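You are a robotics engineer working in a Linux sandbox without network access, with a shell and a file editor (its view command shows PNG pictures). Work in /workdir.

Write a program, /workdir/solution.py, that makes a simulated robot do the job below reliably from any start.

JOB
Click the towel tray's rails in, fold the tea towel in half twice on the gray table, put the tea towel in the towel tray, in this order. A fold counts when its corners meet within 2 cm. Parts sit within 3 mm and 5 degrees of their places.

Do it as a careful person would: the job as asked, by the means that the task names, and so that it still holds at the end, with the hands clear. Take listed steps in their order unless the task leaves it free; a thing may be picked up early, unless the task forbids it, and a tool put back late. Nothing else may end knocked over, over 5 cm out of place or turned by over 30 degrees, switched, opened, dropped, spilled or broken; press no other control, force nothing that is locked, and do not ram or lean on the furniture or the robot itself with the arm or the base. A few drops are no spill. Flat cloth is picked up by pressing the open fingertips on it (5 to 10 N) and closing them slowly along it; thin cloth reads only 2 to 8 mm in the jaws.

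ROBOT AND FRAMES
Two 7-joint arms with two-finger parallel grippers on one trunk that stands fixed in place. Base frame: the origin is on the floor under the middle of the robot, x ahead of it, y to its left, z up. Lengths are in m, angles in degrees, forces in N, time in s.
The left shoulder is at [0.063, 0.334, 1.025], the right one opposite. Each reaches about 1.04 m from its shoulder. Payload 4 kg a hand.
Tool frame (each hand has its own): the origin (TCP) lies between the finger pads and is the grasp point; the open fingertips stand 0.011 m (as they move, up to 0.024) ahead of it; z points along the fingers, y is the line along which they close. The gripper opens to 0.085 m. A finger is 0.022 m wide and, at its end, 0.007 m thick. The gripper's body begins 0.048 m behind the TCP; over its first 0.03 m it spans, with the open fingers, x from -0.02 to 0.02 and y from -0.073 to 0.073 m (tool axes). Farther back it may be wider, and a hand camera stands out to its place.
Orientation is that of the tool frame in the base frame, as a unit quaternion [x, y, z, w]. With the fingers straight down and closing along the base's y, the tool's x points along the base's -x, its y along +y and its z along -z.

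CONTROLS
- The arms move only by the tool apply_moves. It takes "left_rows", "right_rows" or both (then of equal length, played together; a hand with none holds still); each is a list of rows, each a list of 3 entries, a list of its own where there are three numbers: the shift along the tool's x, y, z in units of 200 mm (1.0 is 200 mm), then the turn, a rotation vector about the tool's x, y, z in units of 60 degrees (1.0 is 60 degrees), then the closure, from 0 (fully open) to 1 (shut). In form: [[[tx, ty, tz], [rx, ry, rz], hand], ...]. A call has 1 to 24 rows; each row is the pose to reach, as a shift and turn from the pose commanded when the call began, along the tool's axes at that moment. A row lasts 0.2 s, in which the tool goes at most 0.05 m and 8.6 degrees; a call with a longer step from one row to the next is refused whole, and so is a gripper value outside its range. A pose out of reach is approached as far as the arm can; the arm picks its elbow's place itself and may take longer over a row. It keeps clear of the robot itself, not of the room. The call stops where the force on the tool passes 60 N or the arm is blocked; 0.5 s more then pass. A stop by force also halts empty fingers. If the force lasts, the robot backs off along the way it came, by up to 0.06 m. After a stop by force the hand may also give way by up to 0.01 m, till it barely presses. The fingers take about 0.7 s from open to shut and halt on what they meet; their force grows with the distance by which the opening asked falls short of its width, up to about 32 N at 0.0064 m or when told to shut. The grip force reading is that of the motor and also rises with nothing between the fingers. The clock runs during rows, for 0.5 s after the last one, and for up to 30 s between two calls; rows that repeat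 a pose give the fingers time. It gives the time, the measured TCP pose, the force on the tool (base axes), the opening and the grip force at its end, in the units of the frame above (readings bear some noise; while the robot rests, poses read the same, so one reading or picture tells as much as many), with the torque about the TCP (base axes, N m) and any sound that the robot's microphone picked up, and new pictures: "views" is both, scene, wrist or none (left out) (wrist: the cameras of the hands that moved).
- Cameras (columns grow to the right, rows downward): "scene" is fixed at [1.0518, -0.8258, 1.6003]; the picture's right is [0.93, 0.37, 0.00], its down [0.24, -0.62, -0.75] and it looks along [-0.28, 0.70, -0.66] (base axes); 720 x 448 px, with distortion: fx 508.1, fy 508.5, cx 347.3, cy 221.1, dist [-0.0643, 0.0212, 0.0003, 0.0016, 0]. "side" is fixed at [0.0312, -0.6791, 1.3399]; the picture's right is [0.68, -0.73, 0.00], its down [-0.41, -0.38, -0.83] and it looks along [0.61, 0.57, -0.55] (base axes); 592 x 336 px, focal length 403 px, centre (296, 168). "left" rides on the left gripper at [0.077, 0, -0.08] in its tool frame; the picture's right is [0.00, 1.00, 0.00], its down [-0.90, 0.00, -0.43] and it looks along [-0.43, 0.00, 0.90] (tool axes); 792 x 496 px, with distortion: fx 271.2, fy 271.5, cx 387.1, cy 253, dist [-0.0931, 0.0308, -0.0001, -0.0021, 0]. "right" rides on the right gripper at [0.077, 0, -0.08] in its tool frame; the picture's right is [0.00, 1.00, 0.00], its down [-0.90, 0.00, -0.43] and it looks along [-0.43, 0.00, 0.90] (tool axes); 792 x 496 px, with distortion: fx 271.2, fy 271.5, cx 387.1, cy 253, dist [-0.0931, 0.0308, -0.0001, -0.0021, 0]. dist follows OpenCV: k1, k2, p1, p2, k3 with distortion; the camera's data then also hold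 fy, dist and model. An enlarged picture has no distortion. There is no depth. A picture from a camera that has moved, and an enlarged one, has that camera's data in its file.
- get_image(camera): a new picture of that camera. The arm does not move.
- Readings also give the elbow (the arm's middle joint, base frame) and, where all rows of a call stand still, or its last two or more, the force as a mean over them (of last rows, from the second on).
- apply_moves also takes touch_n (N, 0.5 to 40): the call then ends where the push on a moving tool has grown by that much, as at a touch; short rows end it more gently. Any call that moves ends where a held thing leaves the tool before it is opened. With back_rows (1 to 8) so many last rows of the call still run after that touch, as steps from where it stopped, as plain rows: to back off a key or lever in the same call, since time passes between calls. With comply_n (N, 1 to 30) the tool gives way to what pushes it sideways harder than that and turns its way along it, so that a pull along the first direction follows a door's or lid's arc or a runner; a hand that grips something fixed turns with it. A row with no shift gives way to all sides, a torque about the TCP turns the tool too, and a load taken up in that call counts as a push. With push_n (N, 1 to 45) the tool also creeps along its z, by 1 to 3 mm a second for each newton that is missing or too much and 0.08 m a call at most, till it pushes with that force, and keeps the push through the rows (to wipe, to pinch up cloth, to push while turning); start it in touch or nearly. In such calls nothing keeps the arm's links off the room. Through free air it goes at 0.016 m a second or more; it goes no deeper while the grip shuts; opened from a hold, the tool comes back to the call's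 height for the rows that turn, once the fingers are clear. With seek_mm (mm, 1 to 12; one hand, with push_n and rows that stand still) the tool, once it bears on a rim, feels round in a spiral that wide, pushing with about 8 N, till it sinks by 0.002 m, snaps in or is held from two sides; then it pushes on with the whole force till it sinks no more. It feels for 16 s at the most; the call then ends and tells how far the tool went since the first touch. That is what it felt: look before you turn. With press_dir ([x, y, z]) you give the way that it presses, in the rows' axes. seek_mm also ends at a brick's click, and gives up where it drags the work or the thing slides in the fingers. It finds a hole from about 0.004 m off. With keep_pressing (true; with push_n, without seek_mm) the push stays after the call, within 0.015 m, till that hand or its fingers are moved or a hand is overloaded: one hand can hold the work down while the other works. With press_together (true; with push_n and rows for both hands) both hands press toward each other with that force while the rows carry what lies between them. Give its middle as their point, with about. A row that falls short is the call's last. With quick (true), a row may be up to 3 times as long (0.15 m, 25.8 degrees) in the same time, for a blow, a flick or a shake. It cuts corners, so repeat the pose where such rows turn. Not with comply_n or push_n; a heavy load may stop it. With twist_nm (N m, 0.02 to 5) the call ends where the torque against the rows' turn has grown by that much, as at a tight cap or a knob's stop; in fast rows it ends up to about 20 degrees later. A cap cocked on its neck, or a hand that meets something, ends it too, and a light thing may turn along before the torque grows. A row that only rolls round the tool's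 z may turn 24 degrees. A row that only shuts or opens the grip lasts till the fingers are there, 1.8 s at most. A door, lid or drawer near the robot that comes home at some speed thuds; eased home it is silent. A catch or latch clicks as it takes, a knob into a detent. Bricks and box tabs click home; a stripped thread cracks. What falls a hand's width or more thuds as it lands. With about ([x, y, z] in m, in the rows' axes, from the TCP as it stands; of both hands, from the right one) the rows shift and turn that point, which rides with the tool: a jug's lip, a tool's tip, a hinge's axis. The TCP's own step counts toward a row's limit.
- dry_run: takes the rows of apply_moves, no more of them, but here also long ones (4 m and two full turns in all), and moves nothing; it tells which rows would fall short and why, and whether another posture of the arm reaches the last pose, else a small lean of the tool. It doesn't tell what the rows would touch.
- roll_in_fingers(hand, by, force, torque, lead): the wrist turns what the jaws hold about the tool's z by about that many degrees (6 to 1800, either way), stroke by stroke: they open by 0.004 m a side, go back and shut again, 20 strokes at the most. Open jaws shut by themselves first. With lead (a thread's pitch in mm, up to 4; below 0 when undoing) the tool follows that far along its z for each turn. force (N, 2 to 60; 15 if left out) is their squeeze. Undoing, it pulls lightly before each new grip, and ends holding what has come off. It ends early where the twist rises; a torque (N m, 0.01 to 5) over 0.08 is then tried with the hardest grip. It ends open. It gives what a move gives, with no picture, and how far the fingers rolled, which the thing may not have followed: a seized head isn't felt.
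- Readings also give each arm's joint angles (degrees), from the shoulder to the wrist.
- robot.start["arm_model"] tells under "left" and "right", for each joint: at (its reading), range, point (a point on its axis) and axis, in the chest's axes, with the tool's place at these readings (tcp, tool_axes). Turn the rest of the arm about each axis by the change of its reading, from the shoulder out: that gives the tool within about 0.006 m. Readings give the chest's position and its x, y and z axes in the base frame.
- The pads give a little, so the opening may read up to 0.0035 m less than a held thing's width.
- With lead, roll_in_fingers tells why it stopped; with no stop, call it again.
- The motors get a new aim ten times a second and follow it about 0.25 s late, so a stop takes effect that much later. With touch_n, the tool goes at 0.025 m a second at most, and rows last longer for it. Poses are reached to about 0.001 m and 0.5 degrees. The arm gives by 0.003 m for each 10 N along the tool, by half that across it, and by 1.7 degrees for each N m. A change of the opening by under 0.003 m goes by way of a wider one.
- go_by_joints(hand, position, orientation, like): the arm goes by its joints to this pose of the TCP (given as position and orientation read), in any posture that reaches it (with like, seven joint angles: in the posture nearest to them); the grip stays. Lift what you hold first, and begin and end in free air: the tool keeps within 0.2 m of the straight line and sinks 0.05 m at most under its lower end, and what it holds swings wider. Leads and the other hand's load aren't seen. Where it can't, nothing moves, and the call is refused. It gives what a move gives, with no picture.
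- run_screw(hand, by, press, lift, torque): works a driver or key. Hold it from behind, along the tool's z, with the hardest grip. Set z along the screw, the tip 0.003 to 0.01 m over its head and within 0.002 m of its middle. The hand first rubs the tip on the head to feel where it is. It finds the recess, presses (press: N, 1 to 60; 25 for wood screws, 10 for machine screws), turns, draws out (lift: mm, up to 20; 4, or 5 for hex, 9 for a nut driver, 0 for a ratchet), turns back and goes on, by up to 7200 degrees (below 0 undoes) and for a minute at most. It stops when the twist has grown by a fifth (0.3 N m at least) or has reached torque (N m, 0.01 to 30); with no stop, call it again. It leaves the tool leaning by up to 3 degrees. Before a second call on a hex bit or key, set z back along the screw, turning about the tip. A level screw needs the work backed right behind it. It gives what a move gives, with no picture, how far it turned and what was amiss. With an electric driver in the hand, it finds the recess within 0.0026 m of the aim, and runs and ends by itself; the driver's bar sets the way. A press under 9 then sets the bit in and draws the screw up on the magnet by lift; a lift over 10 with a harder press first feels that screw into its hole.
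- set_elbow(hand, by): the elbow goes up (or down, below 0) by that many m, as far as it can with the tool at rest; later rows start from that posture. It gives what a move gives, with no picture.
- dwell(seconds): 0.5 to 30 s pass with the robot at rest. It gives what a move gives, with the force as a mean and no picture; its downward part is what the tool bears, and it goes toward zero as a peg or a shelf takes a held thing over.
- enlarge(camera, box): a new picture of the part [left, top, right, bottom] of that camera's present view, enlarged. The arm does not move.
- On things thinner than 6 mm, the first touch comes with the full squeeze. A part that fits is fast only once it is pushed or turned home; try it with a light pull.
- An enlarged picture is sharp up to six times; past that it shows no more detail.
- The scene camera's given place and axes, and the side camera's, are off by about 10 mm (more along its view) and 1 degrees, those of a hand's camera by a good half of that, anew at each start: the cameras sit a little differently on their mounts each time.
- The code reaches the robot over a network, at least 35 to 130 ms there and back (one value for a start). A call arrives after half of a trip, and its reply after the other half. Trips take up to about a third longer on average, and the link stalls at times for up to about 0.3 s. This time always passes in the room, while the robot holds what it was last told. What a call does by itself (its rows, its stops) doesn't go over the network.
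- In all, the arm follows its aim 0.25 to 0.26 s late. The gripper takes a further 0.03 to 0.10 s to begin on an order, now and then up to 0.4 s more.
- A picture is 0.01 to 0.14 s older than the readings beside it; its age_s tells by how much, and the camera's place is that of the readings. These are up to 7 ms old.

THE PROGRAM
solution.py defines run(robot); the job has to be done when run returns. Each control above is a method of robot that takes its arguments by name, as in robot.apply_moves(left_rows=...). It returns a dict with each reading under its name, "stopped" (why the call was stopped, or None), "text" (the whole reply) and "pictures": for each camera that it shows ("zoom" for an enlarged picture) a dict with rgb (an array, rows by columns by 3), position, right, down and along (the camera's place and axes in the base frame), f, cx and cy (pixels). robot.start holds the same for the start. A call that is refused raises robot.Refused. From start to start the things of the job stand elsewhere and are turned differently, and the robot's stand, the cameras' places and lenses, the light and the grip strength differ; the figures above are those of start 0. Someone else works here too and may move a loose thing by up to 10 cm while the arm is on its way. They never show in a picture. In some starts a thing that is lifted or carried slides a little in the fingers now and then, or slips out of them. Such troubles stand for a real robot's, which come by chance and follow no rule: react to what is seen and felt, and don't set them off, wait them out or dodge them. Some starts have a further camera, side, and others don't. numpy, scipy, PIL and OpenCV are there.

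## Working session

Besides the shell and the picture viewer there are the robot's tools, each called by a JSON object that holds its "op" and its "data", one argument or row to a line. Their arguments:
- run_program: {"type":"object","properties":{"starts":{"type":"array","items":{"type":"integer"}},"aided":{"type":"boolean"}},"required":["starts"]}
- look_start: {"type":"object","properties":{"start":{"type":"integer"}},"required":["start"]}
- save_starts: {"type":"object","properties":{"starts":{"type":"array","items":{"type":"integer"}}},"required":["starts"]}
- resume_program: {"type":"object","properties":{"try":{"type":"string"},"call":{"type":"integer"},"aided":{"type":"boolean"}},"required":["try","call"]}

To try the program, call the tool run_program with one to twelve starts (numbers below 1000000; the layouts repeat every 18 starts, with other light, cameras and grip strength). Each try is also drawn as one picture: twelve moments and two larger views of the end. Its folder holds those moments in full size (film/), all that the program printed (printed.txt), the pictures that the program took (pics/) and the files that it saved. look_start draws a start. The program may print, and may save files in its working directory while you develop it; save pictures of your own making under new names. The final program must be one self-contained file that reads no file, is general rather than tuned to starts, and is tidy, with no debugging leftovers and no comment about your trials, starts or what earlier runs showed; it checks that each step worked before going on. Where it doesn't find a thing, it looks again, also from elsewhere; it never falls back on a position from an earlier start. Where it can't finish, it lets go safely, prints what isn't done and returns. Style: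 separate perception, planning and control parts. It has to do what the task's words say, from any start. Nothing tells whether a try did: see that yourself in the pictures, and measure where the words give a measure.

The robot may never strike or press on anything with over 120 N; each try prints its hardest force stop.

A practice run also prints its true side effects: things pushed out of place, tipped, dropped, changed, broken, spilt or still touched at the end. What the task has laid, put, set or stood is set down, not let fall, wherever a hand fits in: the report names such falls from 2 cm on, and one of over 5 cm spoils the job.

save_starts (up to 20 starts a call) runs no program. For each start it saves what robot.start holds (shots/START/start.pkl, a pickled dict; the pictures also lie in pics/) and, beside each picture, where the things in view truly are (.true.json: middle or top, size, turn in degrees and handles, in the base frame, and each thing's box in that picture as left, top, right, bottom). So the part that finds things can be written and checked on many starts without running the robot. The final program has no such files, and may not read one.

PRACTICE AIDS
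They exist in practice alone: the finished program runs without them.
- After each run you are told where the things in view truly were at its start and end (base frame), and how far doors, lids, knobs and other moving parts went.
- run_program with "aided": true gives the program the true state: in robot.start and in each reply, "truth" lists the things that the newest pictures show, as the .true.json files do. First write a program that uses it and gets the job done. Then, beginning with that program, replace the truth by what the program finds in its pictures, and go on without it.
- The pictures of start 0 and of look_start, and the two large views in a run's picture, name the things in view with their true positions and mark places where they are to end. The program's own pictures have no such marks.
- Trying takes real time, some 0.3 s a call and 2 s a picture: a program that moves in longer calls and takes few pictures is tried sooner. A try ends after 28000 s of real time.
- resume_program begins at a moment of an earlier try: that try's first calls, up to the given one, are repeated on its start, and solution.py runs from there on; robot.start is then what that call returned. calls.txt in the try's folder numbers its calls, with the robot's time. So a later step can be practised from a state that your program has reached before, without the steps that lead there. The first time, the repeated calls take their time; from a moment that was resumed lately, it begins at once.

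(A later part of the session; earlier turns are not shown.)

```bash
cd /workdir && cat dev/t_one.py dev/tw.py dev/t_all.py dev/harness.py mk mkt tws
```

```text
def begin(robot):
    robot,arms,bench=setup(robot,STATE); return robot,TowelFolding(bench)
def gather(t,pl,ops,n=6):
    arms=t.arms
    for i,op in enumerate(ops):
        if i:
            arms.move({h:[touching(xy,0.008,ax)] for h,(xy,ax) in pl.items()},rest=1)
            arms.play({h:[(touching(xy,0.008,ax,w),w) for w in np.linspace(0.01,op,4)]+[(touching(xy,0.004,ax,op),op)] for h,(xy,ax) in pl.items()})
        else: t.bench.come_down(pl,op,0.005)
        arms.press_along({h:[(arms.aim[h].backed(tip_length(w)-tip_length(op)),w) for w in [op]*4+list(np.linspace(op,0,2+int(op/0.008)))+[0]] for h in pl},n)
        _b.print('gather',op,[arms.gap(h) for h in pl])
        for h in pl: arms.robot.enlarge(camera=h,box=[237,200,537,440])
def one(robot,t,h='left',ops=(0.08,0.045),at=0.08,bias=0,pitch=45,end=0.03):
    arms=t.arms; t.folds=1
    sheet=t._check_fold(); c=sheet.corners
    yaw=angle_of(c[0]-c[1])-90; p=c[:2].mean(0)+[0,bias]+at*heading(yaw)
    gather(t,{h:(p,hand_axes(yaw))},ops)
    hanger=Hanger({h:arms.pose(h)},above(p,0.003),yaw)
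    drop=TOWEL[0]/2-sum(ops)/2+0.02; x,y=0.84,0.1; hang=(x,y,drop+0.015,90,20); t.folds=2
    arms.move(hanger.through([(*p,0.003,yaw,0),(*p,drop+0.035,yaw,0)]),step=0.022,rest=2)
    shape(robot,'lifted',cam='side',at=above(p,0.12),half=0.22)
    arms.move(hanger.through([(*p,drop+0.035,yaw,0),hang]),step=0.022,rest=3)
    shape(robot,'hang',cam='side',at=above((x,y),0.12),half=0.22)
    arms.move(hanger.through([hang,(x-0.075,y,drop-0.022,90,25),(x-drop-0.06,y,end,90,pitch)]),step=0.015)
    shape(robot,'down',cam='side',at=above((0.68,y),0.02),half=0.22)
    arms.grip([h],0.024,rows=3); arms.move({h:[arms.aim[h].backed(0.07)]},step=0.012)
    sheet=t._look("left", np.array([0.68,y]), 0.33)
    shape(robot,'laid',cam='side',at=above((0.66,y),0.02),half=0.2)
def setup(robot,state):
    import pickle
    robot=Spy(robot); a=Arms(robot); b=Bench(a)
    m,t,tr=pickle.loads(bytes.fromhex(state))
    a.mount_error=m; b.table=Table(*t); b.tray=tray_at(*tr)
    return robot,a,b
def corners(robot):
    return np.array([x for x in robot.truth if x['name']=='tea towel'][0]['own_corners'])
def tip_len(opening): return 0.024-0.013*(opening/FULL_OPENING)**2.3
def tip_pose(xy,h,axes,opening=0.0):
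    low=-np.clip(axes[2,0]*8,-1,1)*0.011
    return Pose(above(xy,h)-axes@[low,0,tip_len(opening)],axes)
def lean_axes(hand,xys,yaw=None,h=0.06,least=0):
    out=angle_of(np.mean(xys,axis=0)-SHOULDER[hand][:2]); yaw=out if yaw is None else yaw
    for lean in range(least,56,2):
        ax=hand_axes(yaw,lean)
        if all(within_reach(hand,tip_pose(xy,z,ax),0.005) for xy in xys for z in (0,h)): break
    return ax
def top(b,y=0.08,x=0.64,h=0.36):
    b.travel({'right':parking_pose('right'),'left':viewing_pose('left',np.array([x,y]),h)},opening=FULL_OPENING,rest=3)
    return b.arms.look('left')
def push(a,tracks,n):
    h=next(iter(tracks))
    return a.play(tracks,push_n=n,press_dir=(-UP@a.aim[h].axes).tolist())
def drag2(b,moves,n=4,step=0.012,opening=0.0):
    a=b.arms; yaw={h:angle_of(np.mean(m,axis=0)-SHOULDER[h][:2]) for h,m in moves.items()}
    for lean in range(0,56,2):
        ax={h:hand_axes(yaw[h],lean) for h in moves}
        if all(within_reach(h,tip_pose(xy,z,ax[h]),0.005) for h,m in moves.items() for xy in m for z in (0,0.06)): break
    log('lean',lean)
    b.travel({h:tip_pose(m[0],0.05,ax[h]) for h,m in moves.items()},opening=opening)
    a.move({h:[tip_pose(m[0],0.008,ax[h])] for h,m in moves.items()},step=0.012)
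    cnt=int(min(19,max(norm(m[1]-m[0]) for m in moves.values())/step+1))
    push(a,{h:[(a.aim[h].moved(np.append(m[1]-m[0],0)*s),opening) for s in [0]*5+list(np.arange(1,cnt+1)/cnt)] for h,m in moves.items()},n)
    a.move({h:[a.aim[h].raised(0.04)] for h in moves})
def hold(b,h,xy,n=8,least=0):
    a=b.arms; ax=lean_axes(h,[xy],least=least)
    b.travel({h:tip_pose(xy,0.05,ax)},opening=0.0)
    a.move({h:[tip_pose(xy,0.008,ax)]},step=0.012)
    a.press(h,n,rows=6,keep_pressing=True)
def rise(a,*hs,d=0.05): a.move({h:[a.aim[h].raised(d)] for h in hs},step=0.02)
def ins(c,i,d=0.018): return c[i]+d*unit(c.mean(0)-c[i])
def zoom(robot,cam,xyz,half=0.12):
    v=View(robot.start['pictures'][cam]) if cam in robot.start.get('pictures',{}) and cam not in HANDS else None
    if v is None:
        if cam not in _CAMS: _CAMS[cam]=View(next(iter(robot._r.get_image(camera=cam)['pictures'].values()))); robot.n+=1
        v=_CAMS[cam]
    p,_=v.project(np.array(xyz,float)); r=v.matrix[0,0]*half/norm(np.array(xyz)-v.origin); H,W=v.hue.shape
    robot.enlarge(camera=cam,box=[int(max(0,p[0]-r)),int(max(0,p[1]-r*.7)),int(min(W,p[0]+r)),int(min(H,p[1]+r*.7))])
_CAMS={}
def pinch(b,spec,n=6,rows=8):
    # spec: hand -> (xy, axes, opening)
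    a=b.arms
    for h,(xy,ax,op) in spec.items(): a.opening[h]=op
    b.travel({h:tip_pose(xy,0.05,ax,op) for h,(xy,ax,op) in spec.items()})
    a.move({h:[tip_pose(xy,0.01,ax,op)] for h,(xy,ax,op) in spec.items()},step=0.012,rest=1)
    for h,(xy,ax,op) in spec.items():
        push(a,{h:[(a.aim[h],w) for w in [op]*6+list(np.linspace(op,0,rows+1)[1:])+[0,0]]},n)
def arc(p,q,ax0,ax1,peak,end=0.008,n=12):
    out=[]
    for s in np.linspace(0,1,n+1)[1:]:
        t=(1-np.cos(np.pi*s))/2*0.5+0.5*s
        ax=Pose(np.zeros(3),ax0).toward(Pose(np.zeros(3),ax1),t).axes
        out.append(tip_pose(p+(q-p)*t,peak*np.sin(np.pi*s)+end*s,ax))
    return out
def pinch(b,spec,n=6,rows=8):
    # spec: hand -> (xy, axes, opening, final xy)
    a=b.arms
    for h,(xy,ax,op,e) in spec.items(): a.opening[h]=op
    b.travel({h:tip_pose(xy,0.05,ax,op) for h,(xy,ax,op,e) in spec.items()})
    a.move({h:[tip_pose(xy,0.012,ax,op)] for h,(xy,ax,op,e) in spec.items()},step=0.012,rest=1)
    for h,(xy,ax,op,e) in spec.items():
        push(a,{h:[(a.aim[h].moved(np.append(e-xy,0)*(1-w/op)),w) for w in [op]*6+list(np.linspace(op,0,rows+1)[1:])+[0,0]]},n)
def tent(p,q,y0,y1,l0,l1,end=0.006,n=12,bulge=0.15,slack=0.0):
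    out=[]; R=norm(q-p)/2
    for s in np.linspace(0,1,n+1)[1:]:
        z=(R-slack)*((1-bulge)*(1-abs(2*s-1))+bulge*np.sqrt(1-(2*s-1)**2))
        t=np.clip((s-0.1)/0.8,0,1)
        out.append(tip_pose(p+(q-p)*s,z+end*s,hand_axes(y0+(y1-y0)*t,l0+(l1-l0)*t)))
    return out
def release(a,outs,op=0.03,wipe=0.04):
    a.play({h:[(a.aim[h].moved(np.append(u,0)*w/2),w) for w in np.linspace(0,op,6)[1:]]+[(a.aim[h].moved(np.append(u,0)*(op/2+w)),op) for w in np.linspace(0,wipe,7)] for h,u in outs.items()})
    rise(a,*outs)
def lay_(P,axs,L,u,run=0.05,end=0.006,n=10):
    # P: hand->xy of the hang point; bottom edge touches, then hands go along u
    out={}
    for h in P:
        pts=[(0,L+0.012),(run*0.5,L-0.008),(run,L-0.025)]+[(run+(L-0.025-end)*s,(L-0.025)*(1-s)+end*s) for s in np.linspace(0,1,n+1)[1:]]
        out[h]=[tip_pose(P[h]+u*d,z,axs[h]) for d,z in pts]
    return out
def push(a,tracks,n):
    return a.play(tracks,push_n=n,press_dir=unit(sum(-UP@a.aim[h].axes for h in tracks)).tolist())
def pinch2(b,P,ax,op,n=6,rows=8):
    a=b.arms
    b.travel({h:tip_pose(P[h],0.05,ax[h],op) for h in P},opening=op)
    a.move({h:[tip_pose(P[h],0.01,ax[h],op)] for h in P},step=0.012,rest=1)
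    push(a,{h:[(a.aim[h],w) for w in [op]*6+list(np.linspace(op,0,rows+1)[1:])+[0,0]] for h in P},n)
class Bar:
    """two hands as one rigid thing: frame at mid tips, yaw = direction from right to left hand"""
    def __init__(s,a,hands=HANDS,yaw=None):
        tips={h:a.aim[h].point([0,0,TIP]) for h in hands}; s.mid=np.mean(list(tips.values()),axis=0); s.mid[2]=TABLE_Z+0.003
        s.yaw=angle_of(tips['left']-tips['right']) if yaw is None else yaw; s.p=dict((h,a.aim[h]) for h in hands)
    def at(s,xy,z,yaw,roll=0):
        R=turning(roll*np.append(heading(yaw),0))@turning((yaw-s.yaw)*UP)
        return {h:Pose(above(xy,z)+R@(p.position-s.mid),R@p.axes) for h,p in s.p.items()}
    def path(s,keys):
        ps=[s.at(k[:2],*k[2:]) for k in keys]
        return {h:[p[h] for p in ps] for h in s.p}
def dense(keys,n=4):
    keys=np.array(keys,float); return [a+(b-a)*s for a,b in zip(keys,keys[1:]) for s in np.linspace(0,1,n+1)[1:]]
def edge_axes(h,roll,lam):
    s=1 if h=='left' else -1
    return turning(np.array([0,-roll,0.]))@hand_axes(-90*s,lam)
def edge_pose(h,p,roll,lam):
    ax=edge_axes(h,roll,lam); return Pose(np.array(p)-ax@[0,0,0.013],ax)
def bar_path(keys,half,lam):
    return {h:[edge_pose(h,[k[0],k[1]+s*half,TABLE_Z+k[2]],k[3],lam) for k in keys] for h,s in (('left',1),('right',-1))}
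def pinch1(t,h,xy,ax,op=0.045):
    a=t.arms
    t._come_down({h:(xy,ax)},op)
    a.press_along({h:[(a.aim[h],w) for w in [op]*5+list(np.linspace(op,0,10))+[0,0]]},6)
def shape(robot,tag,cam='scene',at=None,half=0.2):
    if at is None: robot.get_image(camera=cam)
    else: zoom(robot,cam,at,half)
    c=corners(robot); _b.print(tag,'max',int(1000*max(norm(p-q) for p in c for q in c)),'0-1',np.round((c[0]-c[1])*1000).astype(int),'2-1',np.round((c[2]-c[1])*1000).astype(int),'3-0',np.round((c[3]-c[0])*1000).astype(int),'gaps',[_ARMS[0].gap(h) for h in HANDS])
_run=run
def run(robot): _run(Spy(robot))

import time as _time, json as _json, builtins as _b
_LOG=open('log.txt','w',buffering=1); _T0=_time.time()
np.set_printoptions(precision=4,suppress=True,linewidth=200)
def log(*a): _b.print(*a,file=_LOG)
def print(*a,**k): log('##',*a); _b.print(*a,**k)
class Spy:
    def __init__(s,r): s._r=r; s.start=r.start; s.Refused=r.Refused; s.n=0; s.truth=r.start.get('truth'); s.npic=0
    def __getattr__(s,name):
        def call(**kw):
            try: rep=getattr(s._r,name)(**kw)
            except s._r.Refused as e: s.n+=1; log(s.n,name,'REFUSED',e); raise
            s.n+=1
            if name in('get_image','enlarge'):
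                import pickle
                p=dict(next(iter(rep['pictures'].values()))); p['cam']=kw['camera']; p['truth']=rep.get('truth')
                p['rgb']=cv2.imencode('.jpg',p['rgb'][:,:,::-1],[1,97,cv2.IMWRITE_JPEG_SAMPLING_FACTOR,cv2.IMWRITE_JPEG_SAMPLING_FACTOR_444])[1]
                p['mount']=_ARMS[0].mount_error.get(kw['camera'],np.zeros(6)) if _ARMS else np.zeros(6)
                if _ARMS and kw['camera'] in HANDS: p['gap']=_ARMS[0].gap(kw['camera']); q=_ARMS[0].pose(kw['camera']); p['tool']=(q.position,q.axes)
                pickle.dump(p,open(f"p{s.n:03d}_{kw['camera']}.pkl",'wb'))
                t=''
                if rep.get('truth'):
                    s.truth=rep['truth']
                    for x in s.truth:
                        if x['name']=='tea towel': t=f"towel {x['own_corners']} open {x['lies_open']} top {x['top_z']} "+str({k:v for k,v in x.items() if k not in ('name','centre','corners','own_corners','lies_open','top_z')} or '')
                if t==getattr(s,'_t',None): t=''
                else: s._t=t
                log(s.n,name,kw['camera'],t)
            elif 'time' in rep:
                hs=[h for h in HANDS if h+'_rows' in kw or kw.get('hand')==h]
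                o={k:v for k,v in kw.items() if not k.endswith('rows') and k not in('press_dir','position','orientation','like','hand')}
                ex=[l[:150] for l in rep['text'].split('\n') if not l.startswith(('left_','right_','chest','time','left joints','right joints','stops so'))]
                log(s.n,f"t={rep['time']:.0f}/{_time.time()-_T0:.0f}",o or '',' | '.join(f"{h[0].upper()} {rep[h+'_position']} F{rep[h+'_force']} g{rep[h+'_finger_gap']} J{[int(j) for j in rep[h+'_joint angles']]}".replace(', ',',') for h in hs),ex or '')
            return rep
        if name.startswith('_'): raise AttributeError(name)
        return call
_ARMS=[]
_ai=Arms.__init__
def _ai2(s,r): _ai(s,r); _ARMS[:]=[s]
Arms.__init__=_ai2
_bs=Bench.survey
def _bs2(s):
    _bs(s); import pickle
    pickle.dump((s.arms.mount_error,(s.table.front,s.table.left),(s.tray.xy,s.tray.yaw)),open('state.pkl','wb'))
    f=lambda r:f"({r.xy[0]:.3f},{r.xy[1]:.3f},{r.yaw:.0f},{r.length})"
    log('SURVEY',s.table,'tray',s.tray.xy,round(s.tray.yaw,1),s.filled_seats,'stand',*map(f,s.rails),'stray',*map(f,s.strays))
Bench.survey=_bs2
#!/bin/bash
# mk < test code : sources + logging harness + test code
cd /workdir; cat src/*.py dev/harness.py - > solution.py; python -c "import solution"
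#!/bin/bash
# mkt RUNDIR < test code : towel test with the state of that run
cd /workdir; (cat dev/tw.py; python -c "print('STATE=%r'%open('runs/$1/state.pkl','rb').read().hex())"; cat) | ./mk
#!/usr/bin/env python
import sys,re,ast,numpy as np
for r in sys.argv[1:]:
    L=open(f'/workdir/runs/{r}/log.txt').read().split('\n'); c=None; out=[]; n=0; pulls=[]; last=''
    for l in L:
        m=re.search(r'towel (\[\[.*\]\]) open (\S+)',l)
        if m: c=np.array(ast.literal_eval(m[1])); op=m[2]
        if 'get_image' in l: k=l.split()[0]
        if l.startswith('pull'): pulls.append(re.sub(r'[^0-9]','',l[4:])+('s' if 'sweep' in l else '')+('!' if 'False' in l else ''))
        if l.startswith('match'): out.append('m%.2f'%float(l.split()[-1]))
        if l.startswith('## Towel'): out.append('\n  '+l)
        if l.startswith('sheet'):
            f=int(l.split()[1]); sp=re.search(r'\]\] (\[.*)',l)[1]
            if c is None: t=''
            elif f==0: t='open '+op
            elif f==1: D=np.linalg.norm(c[:,None]-c,axis=2)+np.eye(4); t='gap %d'%(1000*D.min(1).max())
            else: t='gap %d '%(1000*np.linalg.norm(c[:,None]-c,axis=2).max())+str(np.round((c-c[1])[:,:2]*1000).astype(int).tolist()).replace(' ','')
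            s=f'\n  p{k} f{f} {sp} {t}'
            if f==0: last=s
            else:
                if last: out.append('\n  '+' '.join(pulls)+last); last=''; pulls=[]
                out.append(s)
    print(r,*out,' '.join(pulls),last)
```

```bash
cd /workdir && cat src/00_head.py src/10_geom.py src/20_view.py src/24_towel.py src/60_ctl.py
```

```text
"""Assemble the towel tray, fold the tea towel twice and lay it in the tray.

The file has four parts: perception (pictures to poses), planning (poses to grasps and paths),
control (paths to robot calls) and the job itself, which checks each step before the next.
Lengths are in metres, angles in degrees and forces in newtons, in the robot's base frame.
"""
import itertools
from contextlib import suppress
from dataclasses import dataclass, replace

import cv2
import numpy as np
from scipy import ndimage
from scipy.optimize import least_squares
from scipy.spatial.transform import Rotation

# Dimensions of the things.
TABLE_Z = 0.74
RAIL_THICKNESS, RAIL_HEIGHT = 0.012, 0.034
SHORT, LONG = 0.20, 0.28
TRAY_HALF = np.array([0.16, 0.135])
TRAY_FLOOR, TRAY_RIM = 0.009, 0.015
SLOT_INSET, SLOT_WALL = 0.009, 0.0036
TOWEL = np.array([0.476, 0.336])
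STRIPE = 0.011

UP = np.array([0.0, 0.0, 1.0])


def heading(angle):
    """The level unit vector that points at this angle."""
    return np.array([np.cos(np.radians(angle)), np.sin(np.radians(angle))])


def angle_of(vector):
    return np.degrees(np.arctan2(vector[1], vector[0]))


def wrap(angle, period=360.0):
    return (angle + period / 2) % period - period / 2


def norm(vector):
    return np.linalg.norm(vector, axis=-1)


def unit(vector):
    return vector / np.maximum(norm(vector), 1e-12)[..., None]


def above(xy, height):
    """The point at this height over a place on the table."""
    return np.array([xy[0], xy[1], TABLE_Z + height])


@dataclass(frozen=True)
class Box:
    """A box: its middle and heading, half sizes, heights over the table, and how steeply it climbs ahead."""
    xy: np.ndarray
    yaw: float
    half: np.ndarray
    foot: float
    top: float
    slope: float = 0.0

    @property
    def axes(self):
        return np.array([heading(self.yaw), heading(self.yaw + 90)])

    @property
    def length(self):
        return 2 * self.half[0]

    @property
    def centre(self):
        return above(self.xy, (self.foot + self.top) / 2)

    def at(self, along, across=0.0):
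        return self.xy + np.array([along, across]) @ self.axes

    def distance(self, points):
        """Signed level distance from points to the footprint."""
        excess = np.abs((np.asarray(points)[..., :2] - self.xy) @ self.axes.T) - self.half
        return norm(np.maximum(excess, 0)) + np.minimum(excess.max(axis=-1), 0)

    def shifted(self, step):
        return replace(self, xy=self.xy + step[:2], yaw=self.yaw + step[2])


# ---------------------------------------------------------------------------------------------
# Perception
# ---------------------------------------------------------------------------------------------

class View:
    """A picture with its camera, and the colour classes of its pixels."""

    def __init__(self, picture, finger_gap=None, mount_error=np.zeros(6)):
        self.given_origin = np.array(picture["position"], float)
        self.given_axes = np.array([picture["right"], picture["down"], picture["along"]], float)
        self.matrix = np.array([[picture["f"], 0, picture["cx"]],
                                [0, picture.get("fy", picture["f"]), picture["cy"]], [0, 0, 1]], float)
        self.distortion = np.array(picture.get("dist", np.zeros(5)), float)
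        self.correct(mount_error)
        self.colour = self._balanced(np.asarray(picture["rgb"], np.float32))
        smooth = cv2.GaussianBlur(self.colour, (0, 0), 0.8)
        self.hue, self.saturation, self.value = cv2.split(cv2.cvtColor(smooth, cv2.COLOR_RGB2HSV))
        self.clear = np.ones(self.hue.shape, bool) if finger_gap is None else ~self._fingers(finger_gap)

    def correct(self, mount_error):
        """Apply the camera's shift and turn on its mount, both in the camera's own axes."""
        self.origin = self.given_origin + mount_error[:3] @ self.given_axes
        self.axes = Rotation.from_rotvec(mount_error[3:], degrees=True).as_matrix().T @ self.given_axes

    def _balanced(self, rgb):
        """Scale the colours so that the gray table reads (1, 1, 1)."""
        x, y = np.meshgrid(np.linspace(0.52, 0.92, 40), np.linspace(-0.5, 0.45, 95))
        pixels, seen = self.project(np.stack([x, y, np.full_like(x, TABLE_Z)], -1), rgb.shape)
        samples = rgb[pixels[seen][:, 1].astype(int), pixels[seen][:, 0].astype(int)]
        samples = samples[(samples.min(axis=1) > 0.72 * samples.max(axis=1)) & (samples.max(axis=1) > 85)]
        if len(samples) < 30:
            samples = rgb.reshape(-1, 3)
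        level = samples.mean(axis=1, keepdims=True) + 1
        return rgb / (np.median(samples / level, axis=0) * np.median(level)).astype(np.float32)

    def _fingers(self, gap):
        """The pixels that the hand's own fingers may cover."""
        v, u = np.indices(self.hue.shape)
        x = np.abs(u - self.matrix[0, 2]) / self.matrix[0, 0]
        y = (v - self.matrix[1, 2]) / self.matrix[1, 1]
        return y > np.where(x < 5 * gap - 0.14, 0.55, 0.09 + 0.58 * np.maximum(x - 5 * gap - 0.13, 0))

    @property
    def dark_wood(self):
        hue = wrap(self.hue)
        return (hue > -10) & (hue < 28.5) & (self.saturation > np.interp(hue, [16, 28], [0.12, 0.18]))

    @property
    def light_wood(self):
        return (self.hue >= 28.5) & (self.hue < 62) & (self.saturation > 0.2)

    @property
    def greenness(self):
        """About 1 on the towel's green, and 0 on gray, white and wood."""
        red, green, blue = cv2.split(cv2.GaussianBlur(self.colour, (0, 0), 0.7))
        return np.clip((green - red) / (green + 0.1) / 0.3, 0, 1) * (green > blue - 0.02)

    def project(self, points, shape=None):
        """Pixels of these points, and which of them lie within the picture."""
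        rows, columns = (shape or self.colour.shape)[:2]
        local = (points - self.origin) @ self.axes.T
        depth = np.maximum(local[..., 2], 1e-3)
        x, y = local[..., 0] / depth, local[..., 1] / depth
        r2 = x * x + y * y
        k1, k2, p1, p2, k3 = self.distortion
        gain = 1 + r2 * (k1 + r2 * (k2 + r2 * k3))
        u = self.matrix[0, 0] * (x * gain + 2 * p1 * x * y + p2 * (r2 + 2 * x * x)) + self.matrix[0, 2]
        v = self.matrix[1, 1] * (y * gain + 2 * p2 * x * y + p1 * (r2 + 2 * y * y)) + self.matrix[1, 2]
        seen = (local[..., 2] > 0.01) & (u >= 1) & (u <= columns - 2) & (v >= 1) & (v <= rows - 2)
        return np.clip(np.stack([u, v], -1), -1e4, 1e4).astype(np.float32), seen

    def sight_lines(self, pixels):
        """Directions through these pixels, in the camera's axes."""
        flat = cv2.undistortPointsIter(np.asarray(pixels, float).reshape(-1, 1, 2), self.matrix,
                                       self.distortion, None, None, (3, 40, 1e-6)).reshape(-1, 2)
        return np.column_stack([flat, np.ones(len(flat))])

    def meet(self, lines, height):
        """Where sight lines cross the level at this height over the table."""
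        rays = lines @ self.axes
        reach = (TABLE_Z + height - self.origin[2]) / np.minimum(rays[:, 2], -1e-3)
        return self.origin[:2] + rays[:, :2] * reach[:, None]

    def sample(self, image, points):
        """The image's values at these points, and where they can be trusted."""
        pixels, seen = self.project(points)
        seen &= cv2.remap(self.clear.astype(np.uint8), pixels, None, cv2.INTER_NEAREST) > 0
        return cv2.remap(image.astype(np.float32), pixels, None, cv2.INTER_LINEAR), seen

    def covered(self, boxes, margin):
        """The pixels that these boxes cover when grown by a margin."""
        mask = np.zeros(self.hue.shape, np.uint8)
        for box in boxes:
            cuts = np.linspace(-1, 1, 9) * (box.half[0] + margin)
            for ends in zip(cuts, cuts[1:]):
                pixels, seen = self.project(np.array([above(box.at(along, side * (box.half[1] + margin)), height)
                                                      for along in ends for side in (-1, 1)
                                                      for height in (box.foot, box.top)]))
                if seen.any():
                    cv2.fillConvexPoly(mask, np.round(cv2.convexHull(pixels)).astype(np.int32), 1)
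        return mask > 0

    def outline(self, mask):
        """Sight lines along the border between a wooden thing and the bare table, finer than a pixel."""
        contours, _ = cv2.findContours(mask.astype(np.uint8), cv2.RETR_LIST, cv2.CHAIN_APPROX_NONE)
        contours = [contour[:, 0] for contour in contours if len(contour) > 60]
        if not contours:
            return np.zeros((0, 3))
        pixels = np.concatenate(contours)[:30000]
        rise_v, rise_u = np.gradient(cv2.GaussianBlur(mask.astype(np.float32), (0, 0), 1.5))
        outward = -unit(np.column_stack([rise[pixels[:, 1], pixels[:, 0]] for rise in (rise_u, rise_v)]))
        steps = np.arange(-3.5, 4.6, 0.25)
        probes = (pixels[:, None] + outward[:, None] * steps[:, None]).astype(np.float32)
        warmth = cv2.remap(cv2.GaussianBlur(self.colour[..., 0] - self.colour[..., 2], (0, 0), 0.6),
                           probes, None, cv2.INTER_LINEAR)
        clear = cv2.remap(self.clear.astype(np.uint8), probes, None, cv2.INTER_NEAREST).all(axis=1)
        inside, outside = warmth[:, :4].mean(axis=1), warmth[:, -4:].mean(axis=1)
        good = clear & (np.abs(outside) < 0.06) & (inside - outside > 0.08)
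        if not good.any():
            return np.zeros((0, 3))
        share = (warmth[good] - outside[good, None]) / (inside - outside)[good, None]
        offset = steps[0] - 0.125 + 0.25 * np.clip((share - 0.2) / 0.4, 0, 1).sum(axis=1)
        return self.sight_lines(pixels[good] + outward[good] * offset[:, None])

    def misses(self, lines, boxes):
        """By how much each sight line passes by the nearest of these boxes (below zero: through it)."""
        return np.min([box.distance(self.meet(lines, height)) for box in boxes
                       for height in np.linspace(box.foot, box.top, 2 + int((box.top - box.foot) / 0.004))], axis=0)


def closed(cells, radius):
    """The cells with all gaps narrower than twice the radius filled."""
    return ndimage.distance_transform_edt(ndimage.distance_transform_edt(~cells) < radius / MAP.cell) >= radius / MAP.cell


def green_cells(view, height):
    """The map cells that show the towel's green checks, and all that the view shows."""
    green, seen = view.sample(view.greenness, MAP.level(height))
    return ndimage.binary_opening((green > 0.55) & seen), seen


def towel_cells(view, height):
    """The map cells that the towel covers, its pale stripes included."""
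    level = MAP.level(height)
    checks, seen = green_cells(view, height)
    if not checks.any():
        return checks
    away = ndimage.distance_transform_edt(~checks) * MAP.cell
    plain = seen & ~ndimage.binary_dilation(view.sample(view.light_wood | view.dark_wood, level)[0] > 0.5, iterations=2)
    red, green, blue = cv2.split(view.sample(cv2.GaussianBlur(view.colour, (0, 0), 0.7), level)[0])
    bare = (plain & (away > 1.3 * STRIPE) & (green > 0.5)).astype(float)

    def excess(values):
        return values - ndimage.gaussian_filter(values * bare, 4) / (ndimage.gaussian_filter(bare, 4) + 1e-6)

    paleness = excess((2 * green - red - blue) / (green + 0.1)) / 0.12 + np.clip(excess(green) - 0.1, 0, 1) / 0.2
    cells = closed(checks | ndimage.binary_opening(plain & (away < 1.25 * STRIPE) & (paleness > 0.55)), STRIPE)
    return ndimage.binary_fill_holes(largest_patch(cells))


def polygon_area(points):
    x, y = np.moveaxis(np.asarray(points), -1, 0)
    return (x * np.roll(y, -1, -1) - y * np.roll(x, -1, -1)).sum(axis=-1) / 2


class Sheet:
    """The towel as seen from above. Its corners run anticlockwise: near left, near right, far right, far left."""

    def __init__(self, cells, checks):
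        self.cells, self.checks = cells, checks
        self.area = cells.sum() * MAP.cell ** 2
        self.middle = MAP.xy[cells].mean(axis=0)
        self.depth = ndimage.distance_transform_edt(cells) * MAP.cell
        contours, _ = cv2.findContours(cells.astype(np.uint8), cv2.RETR_EXTERNAL, cv2.CHAIN_APPROX_NONE)
        outline = MAP.corner + MAP.cell * max(contours, key=len)[:, 0, ::-1]
        self.outline = outline if polygon_area(outline) > 0 else outline[::-1]
        corners = np.array([self._sharpened(index) for index in self._widest_four()])
        self.corners = max((np.roll(corners, turn, 0) for turn in range(4)),
                           key=lambda c: (c[0] - c[1] + c[3] - c[2])[1] + (c[2] - c[1] + c[3] - c[0])[0])

    def _widest_four(self):
        """The four points of the outline that span the most area."""
        hull = np.sort(cv2.convexHull((self.outline * 1000).astype(np.float32), returnPoints=False).ravel())
        fours = np.array(list(itertools.combinations(hull[::1 + len(hull) // 50], 4)))
        return fours[np.argmax(polygon_area(self.outline[fours]))]

    def _sharpened(self, index):
        """Where the edges on either side of a blunt corner meet, if they are straight."""
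        lines = []
        for side in (-1, 1):
            edge = self.outline.take(index + side * np.arange(6, 30), axis=0, mode="wrap")
            normal = np.linalg.svd(edge - edge.mean(axis=0))[2][1]
            normal *= np.sign(normal @ (edge.mean(axis=0) - self.middle))
            lines.append([*normal, normal @ edge.mean(axis=0) + MAP.cell / 2])
        meeting = np.linalg.lstsq(np.array(lines)[:, :2], np.array(lines)[:, 2], rcond=None)[0]
        return meeting if norm(meeting - self.outline[index]) < 0.012 else self.outline[index]

    def span(self, first, second):
        return norm(self.corners[first] - self.corners[second])

    def raggedness(self):
        """How far the outline strays from the straight sides between the corners."""
        sides = (self.corners * 1000).astype(np.float32)
        return max(abs(cv2.pointPolygonTest(sides, tuple(point * 1000), True)) for point in self.outline) / 1000

    def inside(self, point, depth):
        """The place nearest to a point that lies at least this far within the outline."""
        places = MAP.xy[self.depth >= min(depth, self.depth.max())]
        return places[np.argmin(norm(places - point))]

    def matches(self, view):
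        """Whether a close view shows the checks where they were."""
        checks, seen = green_cells(view, 0.002)
        near = seen & (norm(MAP.xy - view.origin[:2]) < 0.12) & ndimage.maximum_filter(self.cells | checks, 9)
        log('match',near.sum(),np.mean((checks == self.checks)[near]))
        return near.any() and np.mean((checks == self.checks)[near]) > 0.78


def find_towel(view, height=0.002):
    cells = towel_cells(view, height)
    return Sheet(cells, green_cells(view, height)[0]) if cells.sum() * MAP.cell ** 2 > 0.008 else None


# ---------------------------------------------------------------------------------------------
# Control
# ---------------------------------------------------------------------------------------------

class Trouble(Exception):
    """A step did not work out."""


class Arms:
    """Moves the hands through poses given in the base frame, and reads their senses."""

    ROWS_PER_CALL = 24
    ROW_TURN = 8.0
    RELAXED_JOINTS = {"left": [30, 15, 30, 100, 0, 40, 0], "right": [0, 15, 0, 100, 0, 40, 0]}

    def __init__(self, robot):
        self.robot = robot
        self.reading = robot.start
        self.aim = {hand: self.pose(hand) for hand in HANDS}
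        self.opening = {hand: 0.0 if self.reading[f"{hand}_gripper_force"] > 5 else self.gap(hand) for hand in HANDS}
        self.mount_error = {hand: np.zeros(6) for hand in HANDS}
        self.clicks = 0

    def pose(self, hand):
        return Pose(np.array(self.reading[f"{hand}_position"], float),
                    Rotation.from_quat(self.reading[f"{hand}_orientation"]).as_matrix())

    def gap(self, hand):
        return self.reading[f"{hand}_finger_gap"]

    def force(self, hand):
        return np.array(self.reading[f"{hand}_force"], float)

    def elbow_swing(self, hand):
        return elbow_swing(hand, self.pose(hand), np.array(self.reading[f"{hand}_elbow"], float))

    def wound_up(self, hand):
        return np.abs(np.subtract(self.reading[f"{hand}_joint angles"], self.RELAXED_JOINTS[hand])[::2]).max() > 30

    def _call(self, control, **arguments):
        try:
            reply = getattr(self.robot, control)(**arguments)
        except self.robot.Refused as refusal:
            raise Trouble(f"the robot refused a call ({refusal})") from refusal
        self.clicks += "snap" in reply["text"]
        return reply

    def look(self, camera):
        picture = self._call("get_image", camera=camera)["pictures"][camera]
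        return View(picture, self.gap(camera), self.mount_error[camera]) if camera in HANDS else View(picture)

    def unwind(self, hand, pose):
        """Go to a pose in the posture that leaves all joints the most room."""
        self.reading = self._call(
            "go_by_joints", hand=hand, position=pose.position.tolist(),
            orientation=Rotation.from_matrix(pose.axes).as_quat().tolist(), like=self.RELAXED_JOINTS[hand])
        self.aim[hand] = self.pose(hand)

    def raise_elbow(self, hand):
        self.reading = self._call("set_elbow", hand=hand, by=0.2)

    def play(self, tracks, **options):
        """Run (pose, opening) rows for one or both hands. Tells whether they all ran to their end."""
        for first in range(0, len(next(iter(tracks.values()))), self.ROWS_PER_CALL):
            parts = {hand: track[first:first + self.ROWS_PER_CALL] for hand, track in tracks.items()}
            rows = {f"{hand}_rows": [self._row(hand, *step) for step in part] for hand, part in parts.items()}
            self.reading = self._call("apply_moves", **rows, **options)
            cut_short = bool(self.reading["stopped"]) or "out of reach" in self.reading["text"]
            for hand, part in parts.items():
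                self.aim[hand], self.opening[hand] = part[-1]
                if cut_short or "push_n" in options or "comply_n" in options:
                    self.aim[hand] = self._aim_under_load(hand)
            if cut_short:
                return False
        return True

    def _row(self, hand, pose, opening):
        aim = self.aim[hand]
        return [((pose.position - aim.position) @ aim.axes / 0.2).tolist(), (aim.turn_to(pose) / 60).tolist(),
                float(np.clip(1 - opening / FULL_OPENING, 0, 1))]

    def _aim_under_load(self, hand):
        """The commanded pose, told from the measured one and from how far the arm gives way."""
        pose, force = self.pose(hand), self.force(hand)
        return pose.moved(-pose.axes @ (force @ pose.axes * [1.5e-4, 1.5e-4, 3e-4])) if norm(force) > 2.5 else pose

    def try_move(self, paths, step=0.04, opening=None, rest=0, **options):
        """Lead the hands through their lists of poses in step, and hold still for `rest` rows."""
        tracks = {hand: [] for hand in paths}
        last = {hand: self.aim[hand] for hand in paths}
        for goals in zip(*paths.values()):
            count = max(max(norm(goal.position - last[hand].position) / step,
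                            norm(last[hand].turn_to(goal)) / self.ROW_TURN) for hand, goal in zip(paths, goals))
            count = max(1, int(np.ceil(count)))
            for hand, goal in zip(paths, goals):
                width = self.opening[hand] if opening is None else opening
                tracks[hand] += [(last[hand].toward(goal, (row + 1) / count), width) for row in range(count)]
                last[hand] = goal
        return self.play({hand: track + track[-1:] * rest for hand, track in tracks.items()}, **options)

    def move(self, paths, **options):
        if not self.try_move(paths, **options):
            raise Trouble(self.reading["stopped"] or "a pose was out of reach")

    def place(self, hand, *poses, **options):
        """Move one hand and take out what it misses its last pose by."""
        self.move({hand: poses}, rest=2, **options)
        for _ in range(2):
            self.aim[hand] = self.pose(hand)
            if norm(self.aim[hand].position - poses[-1].position) < 0.0004 \
                    and norm(self.aim[hand].turn_to(poses[-1])) < 0.15:
                break
            self.move({hand: poses[-1:]}, rest=1)

    def grip(self, hands, opening, rows=1, rest=0, **options):
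        """Take the fingers to this opening, spread over so many rows."""
        return self.play({hand: [(self.aim[hand], width) for width in
                                 [*np.linspace(self.opening[hand], opening, rows + 1)[1:], *[opening] * rest]]
                          for hand in hands}, **options)

    def press_along(self, tracks, force, **options):
        """Run rows while pushing down with this force."""
        down = unit(sum(-UP @ self.aim[hand].axes for hand in tracks))
        return self.play(tracks, push_n=force, press_dir=down.tolist(), **options)

    def press(self, hand, force, rows, **options):
        return self.press_along({hand: [(self.aim[hand], self.opening[hand])] * rows}, force, **options)

    def withdraw(self, goals):
        """Take empty hands out of the work. Cloth that slides off the fingers halts them on the way."""
        paths = {hand: [drawn_in(hand, goal)] for hand, goal in goals.items()}
        if not self.try_move(paths, step=0.02):
            self.move(paths, step=0.02)

    def rise(self, hands, height=0.05):
        self.withdraw({hand: self.aim[hand].raised(height) for hand in hands})
```

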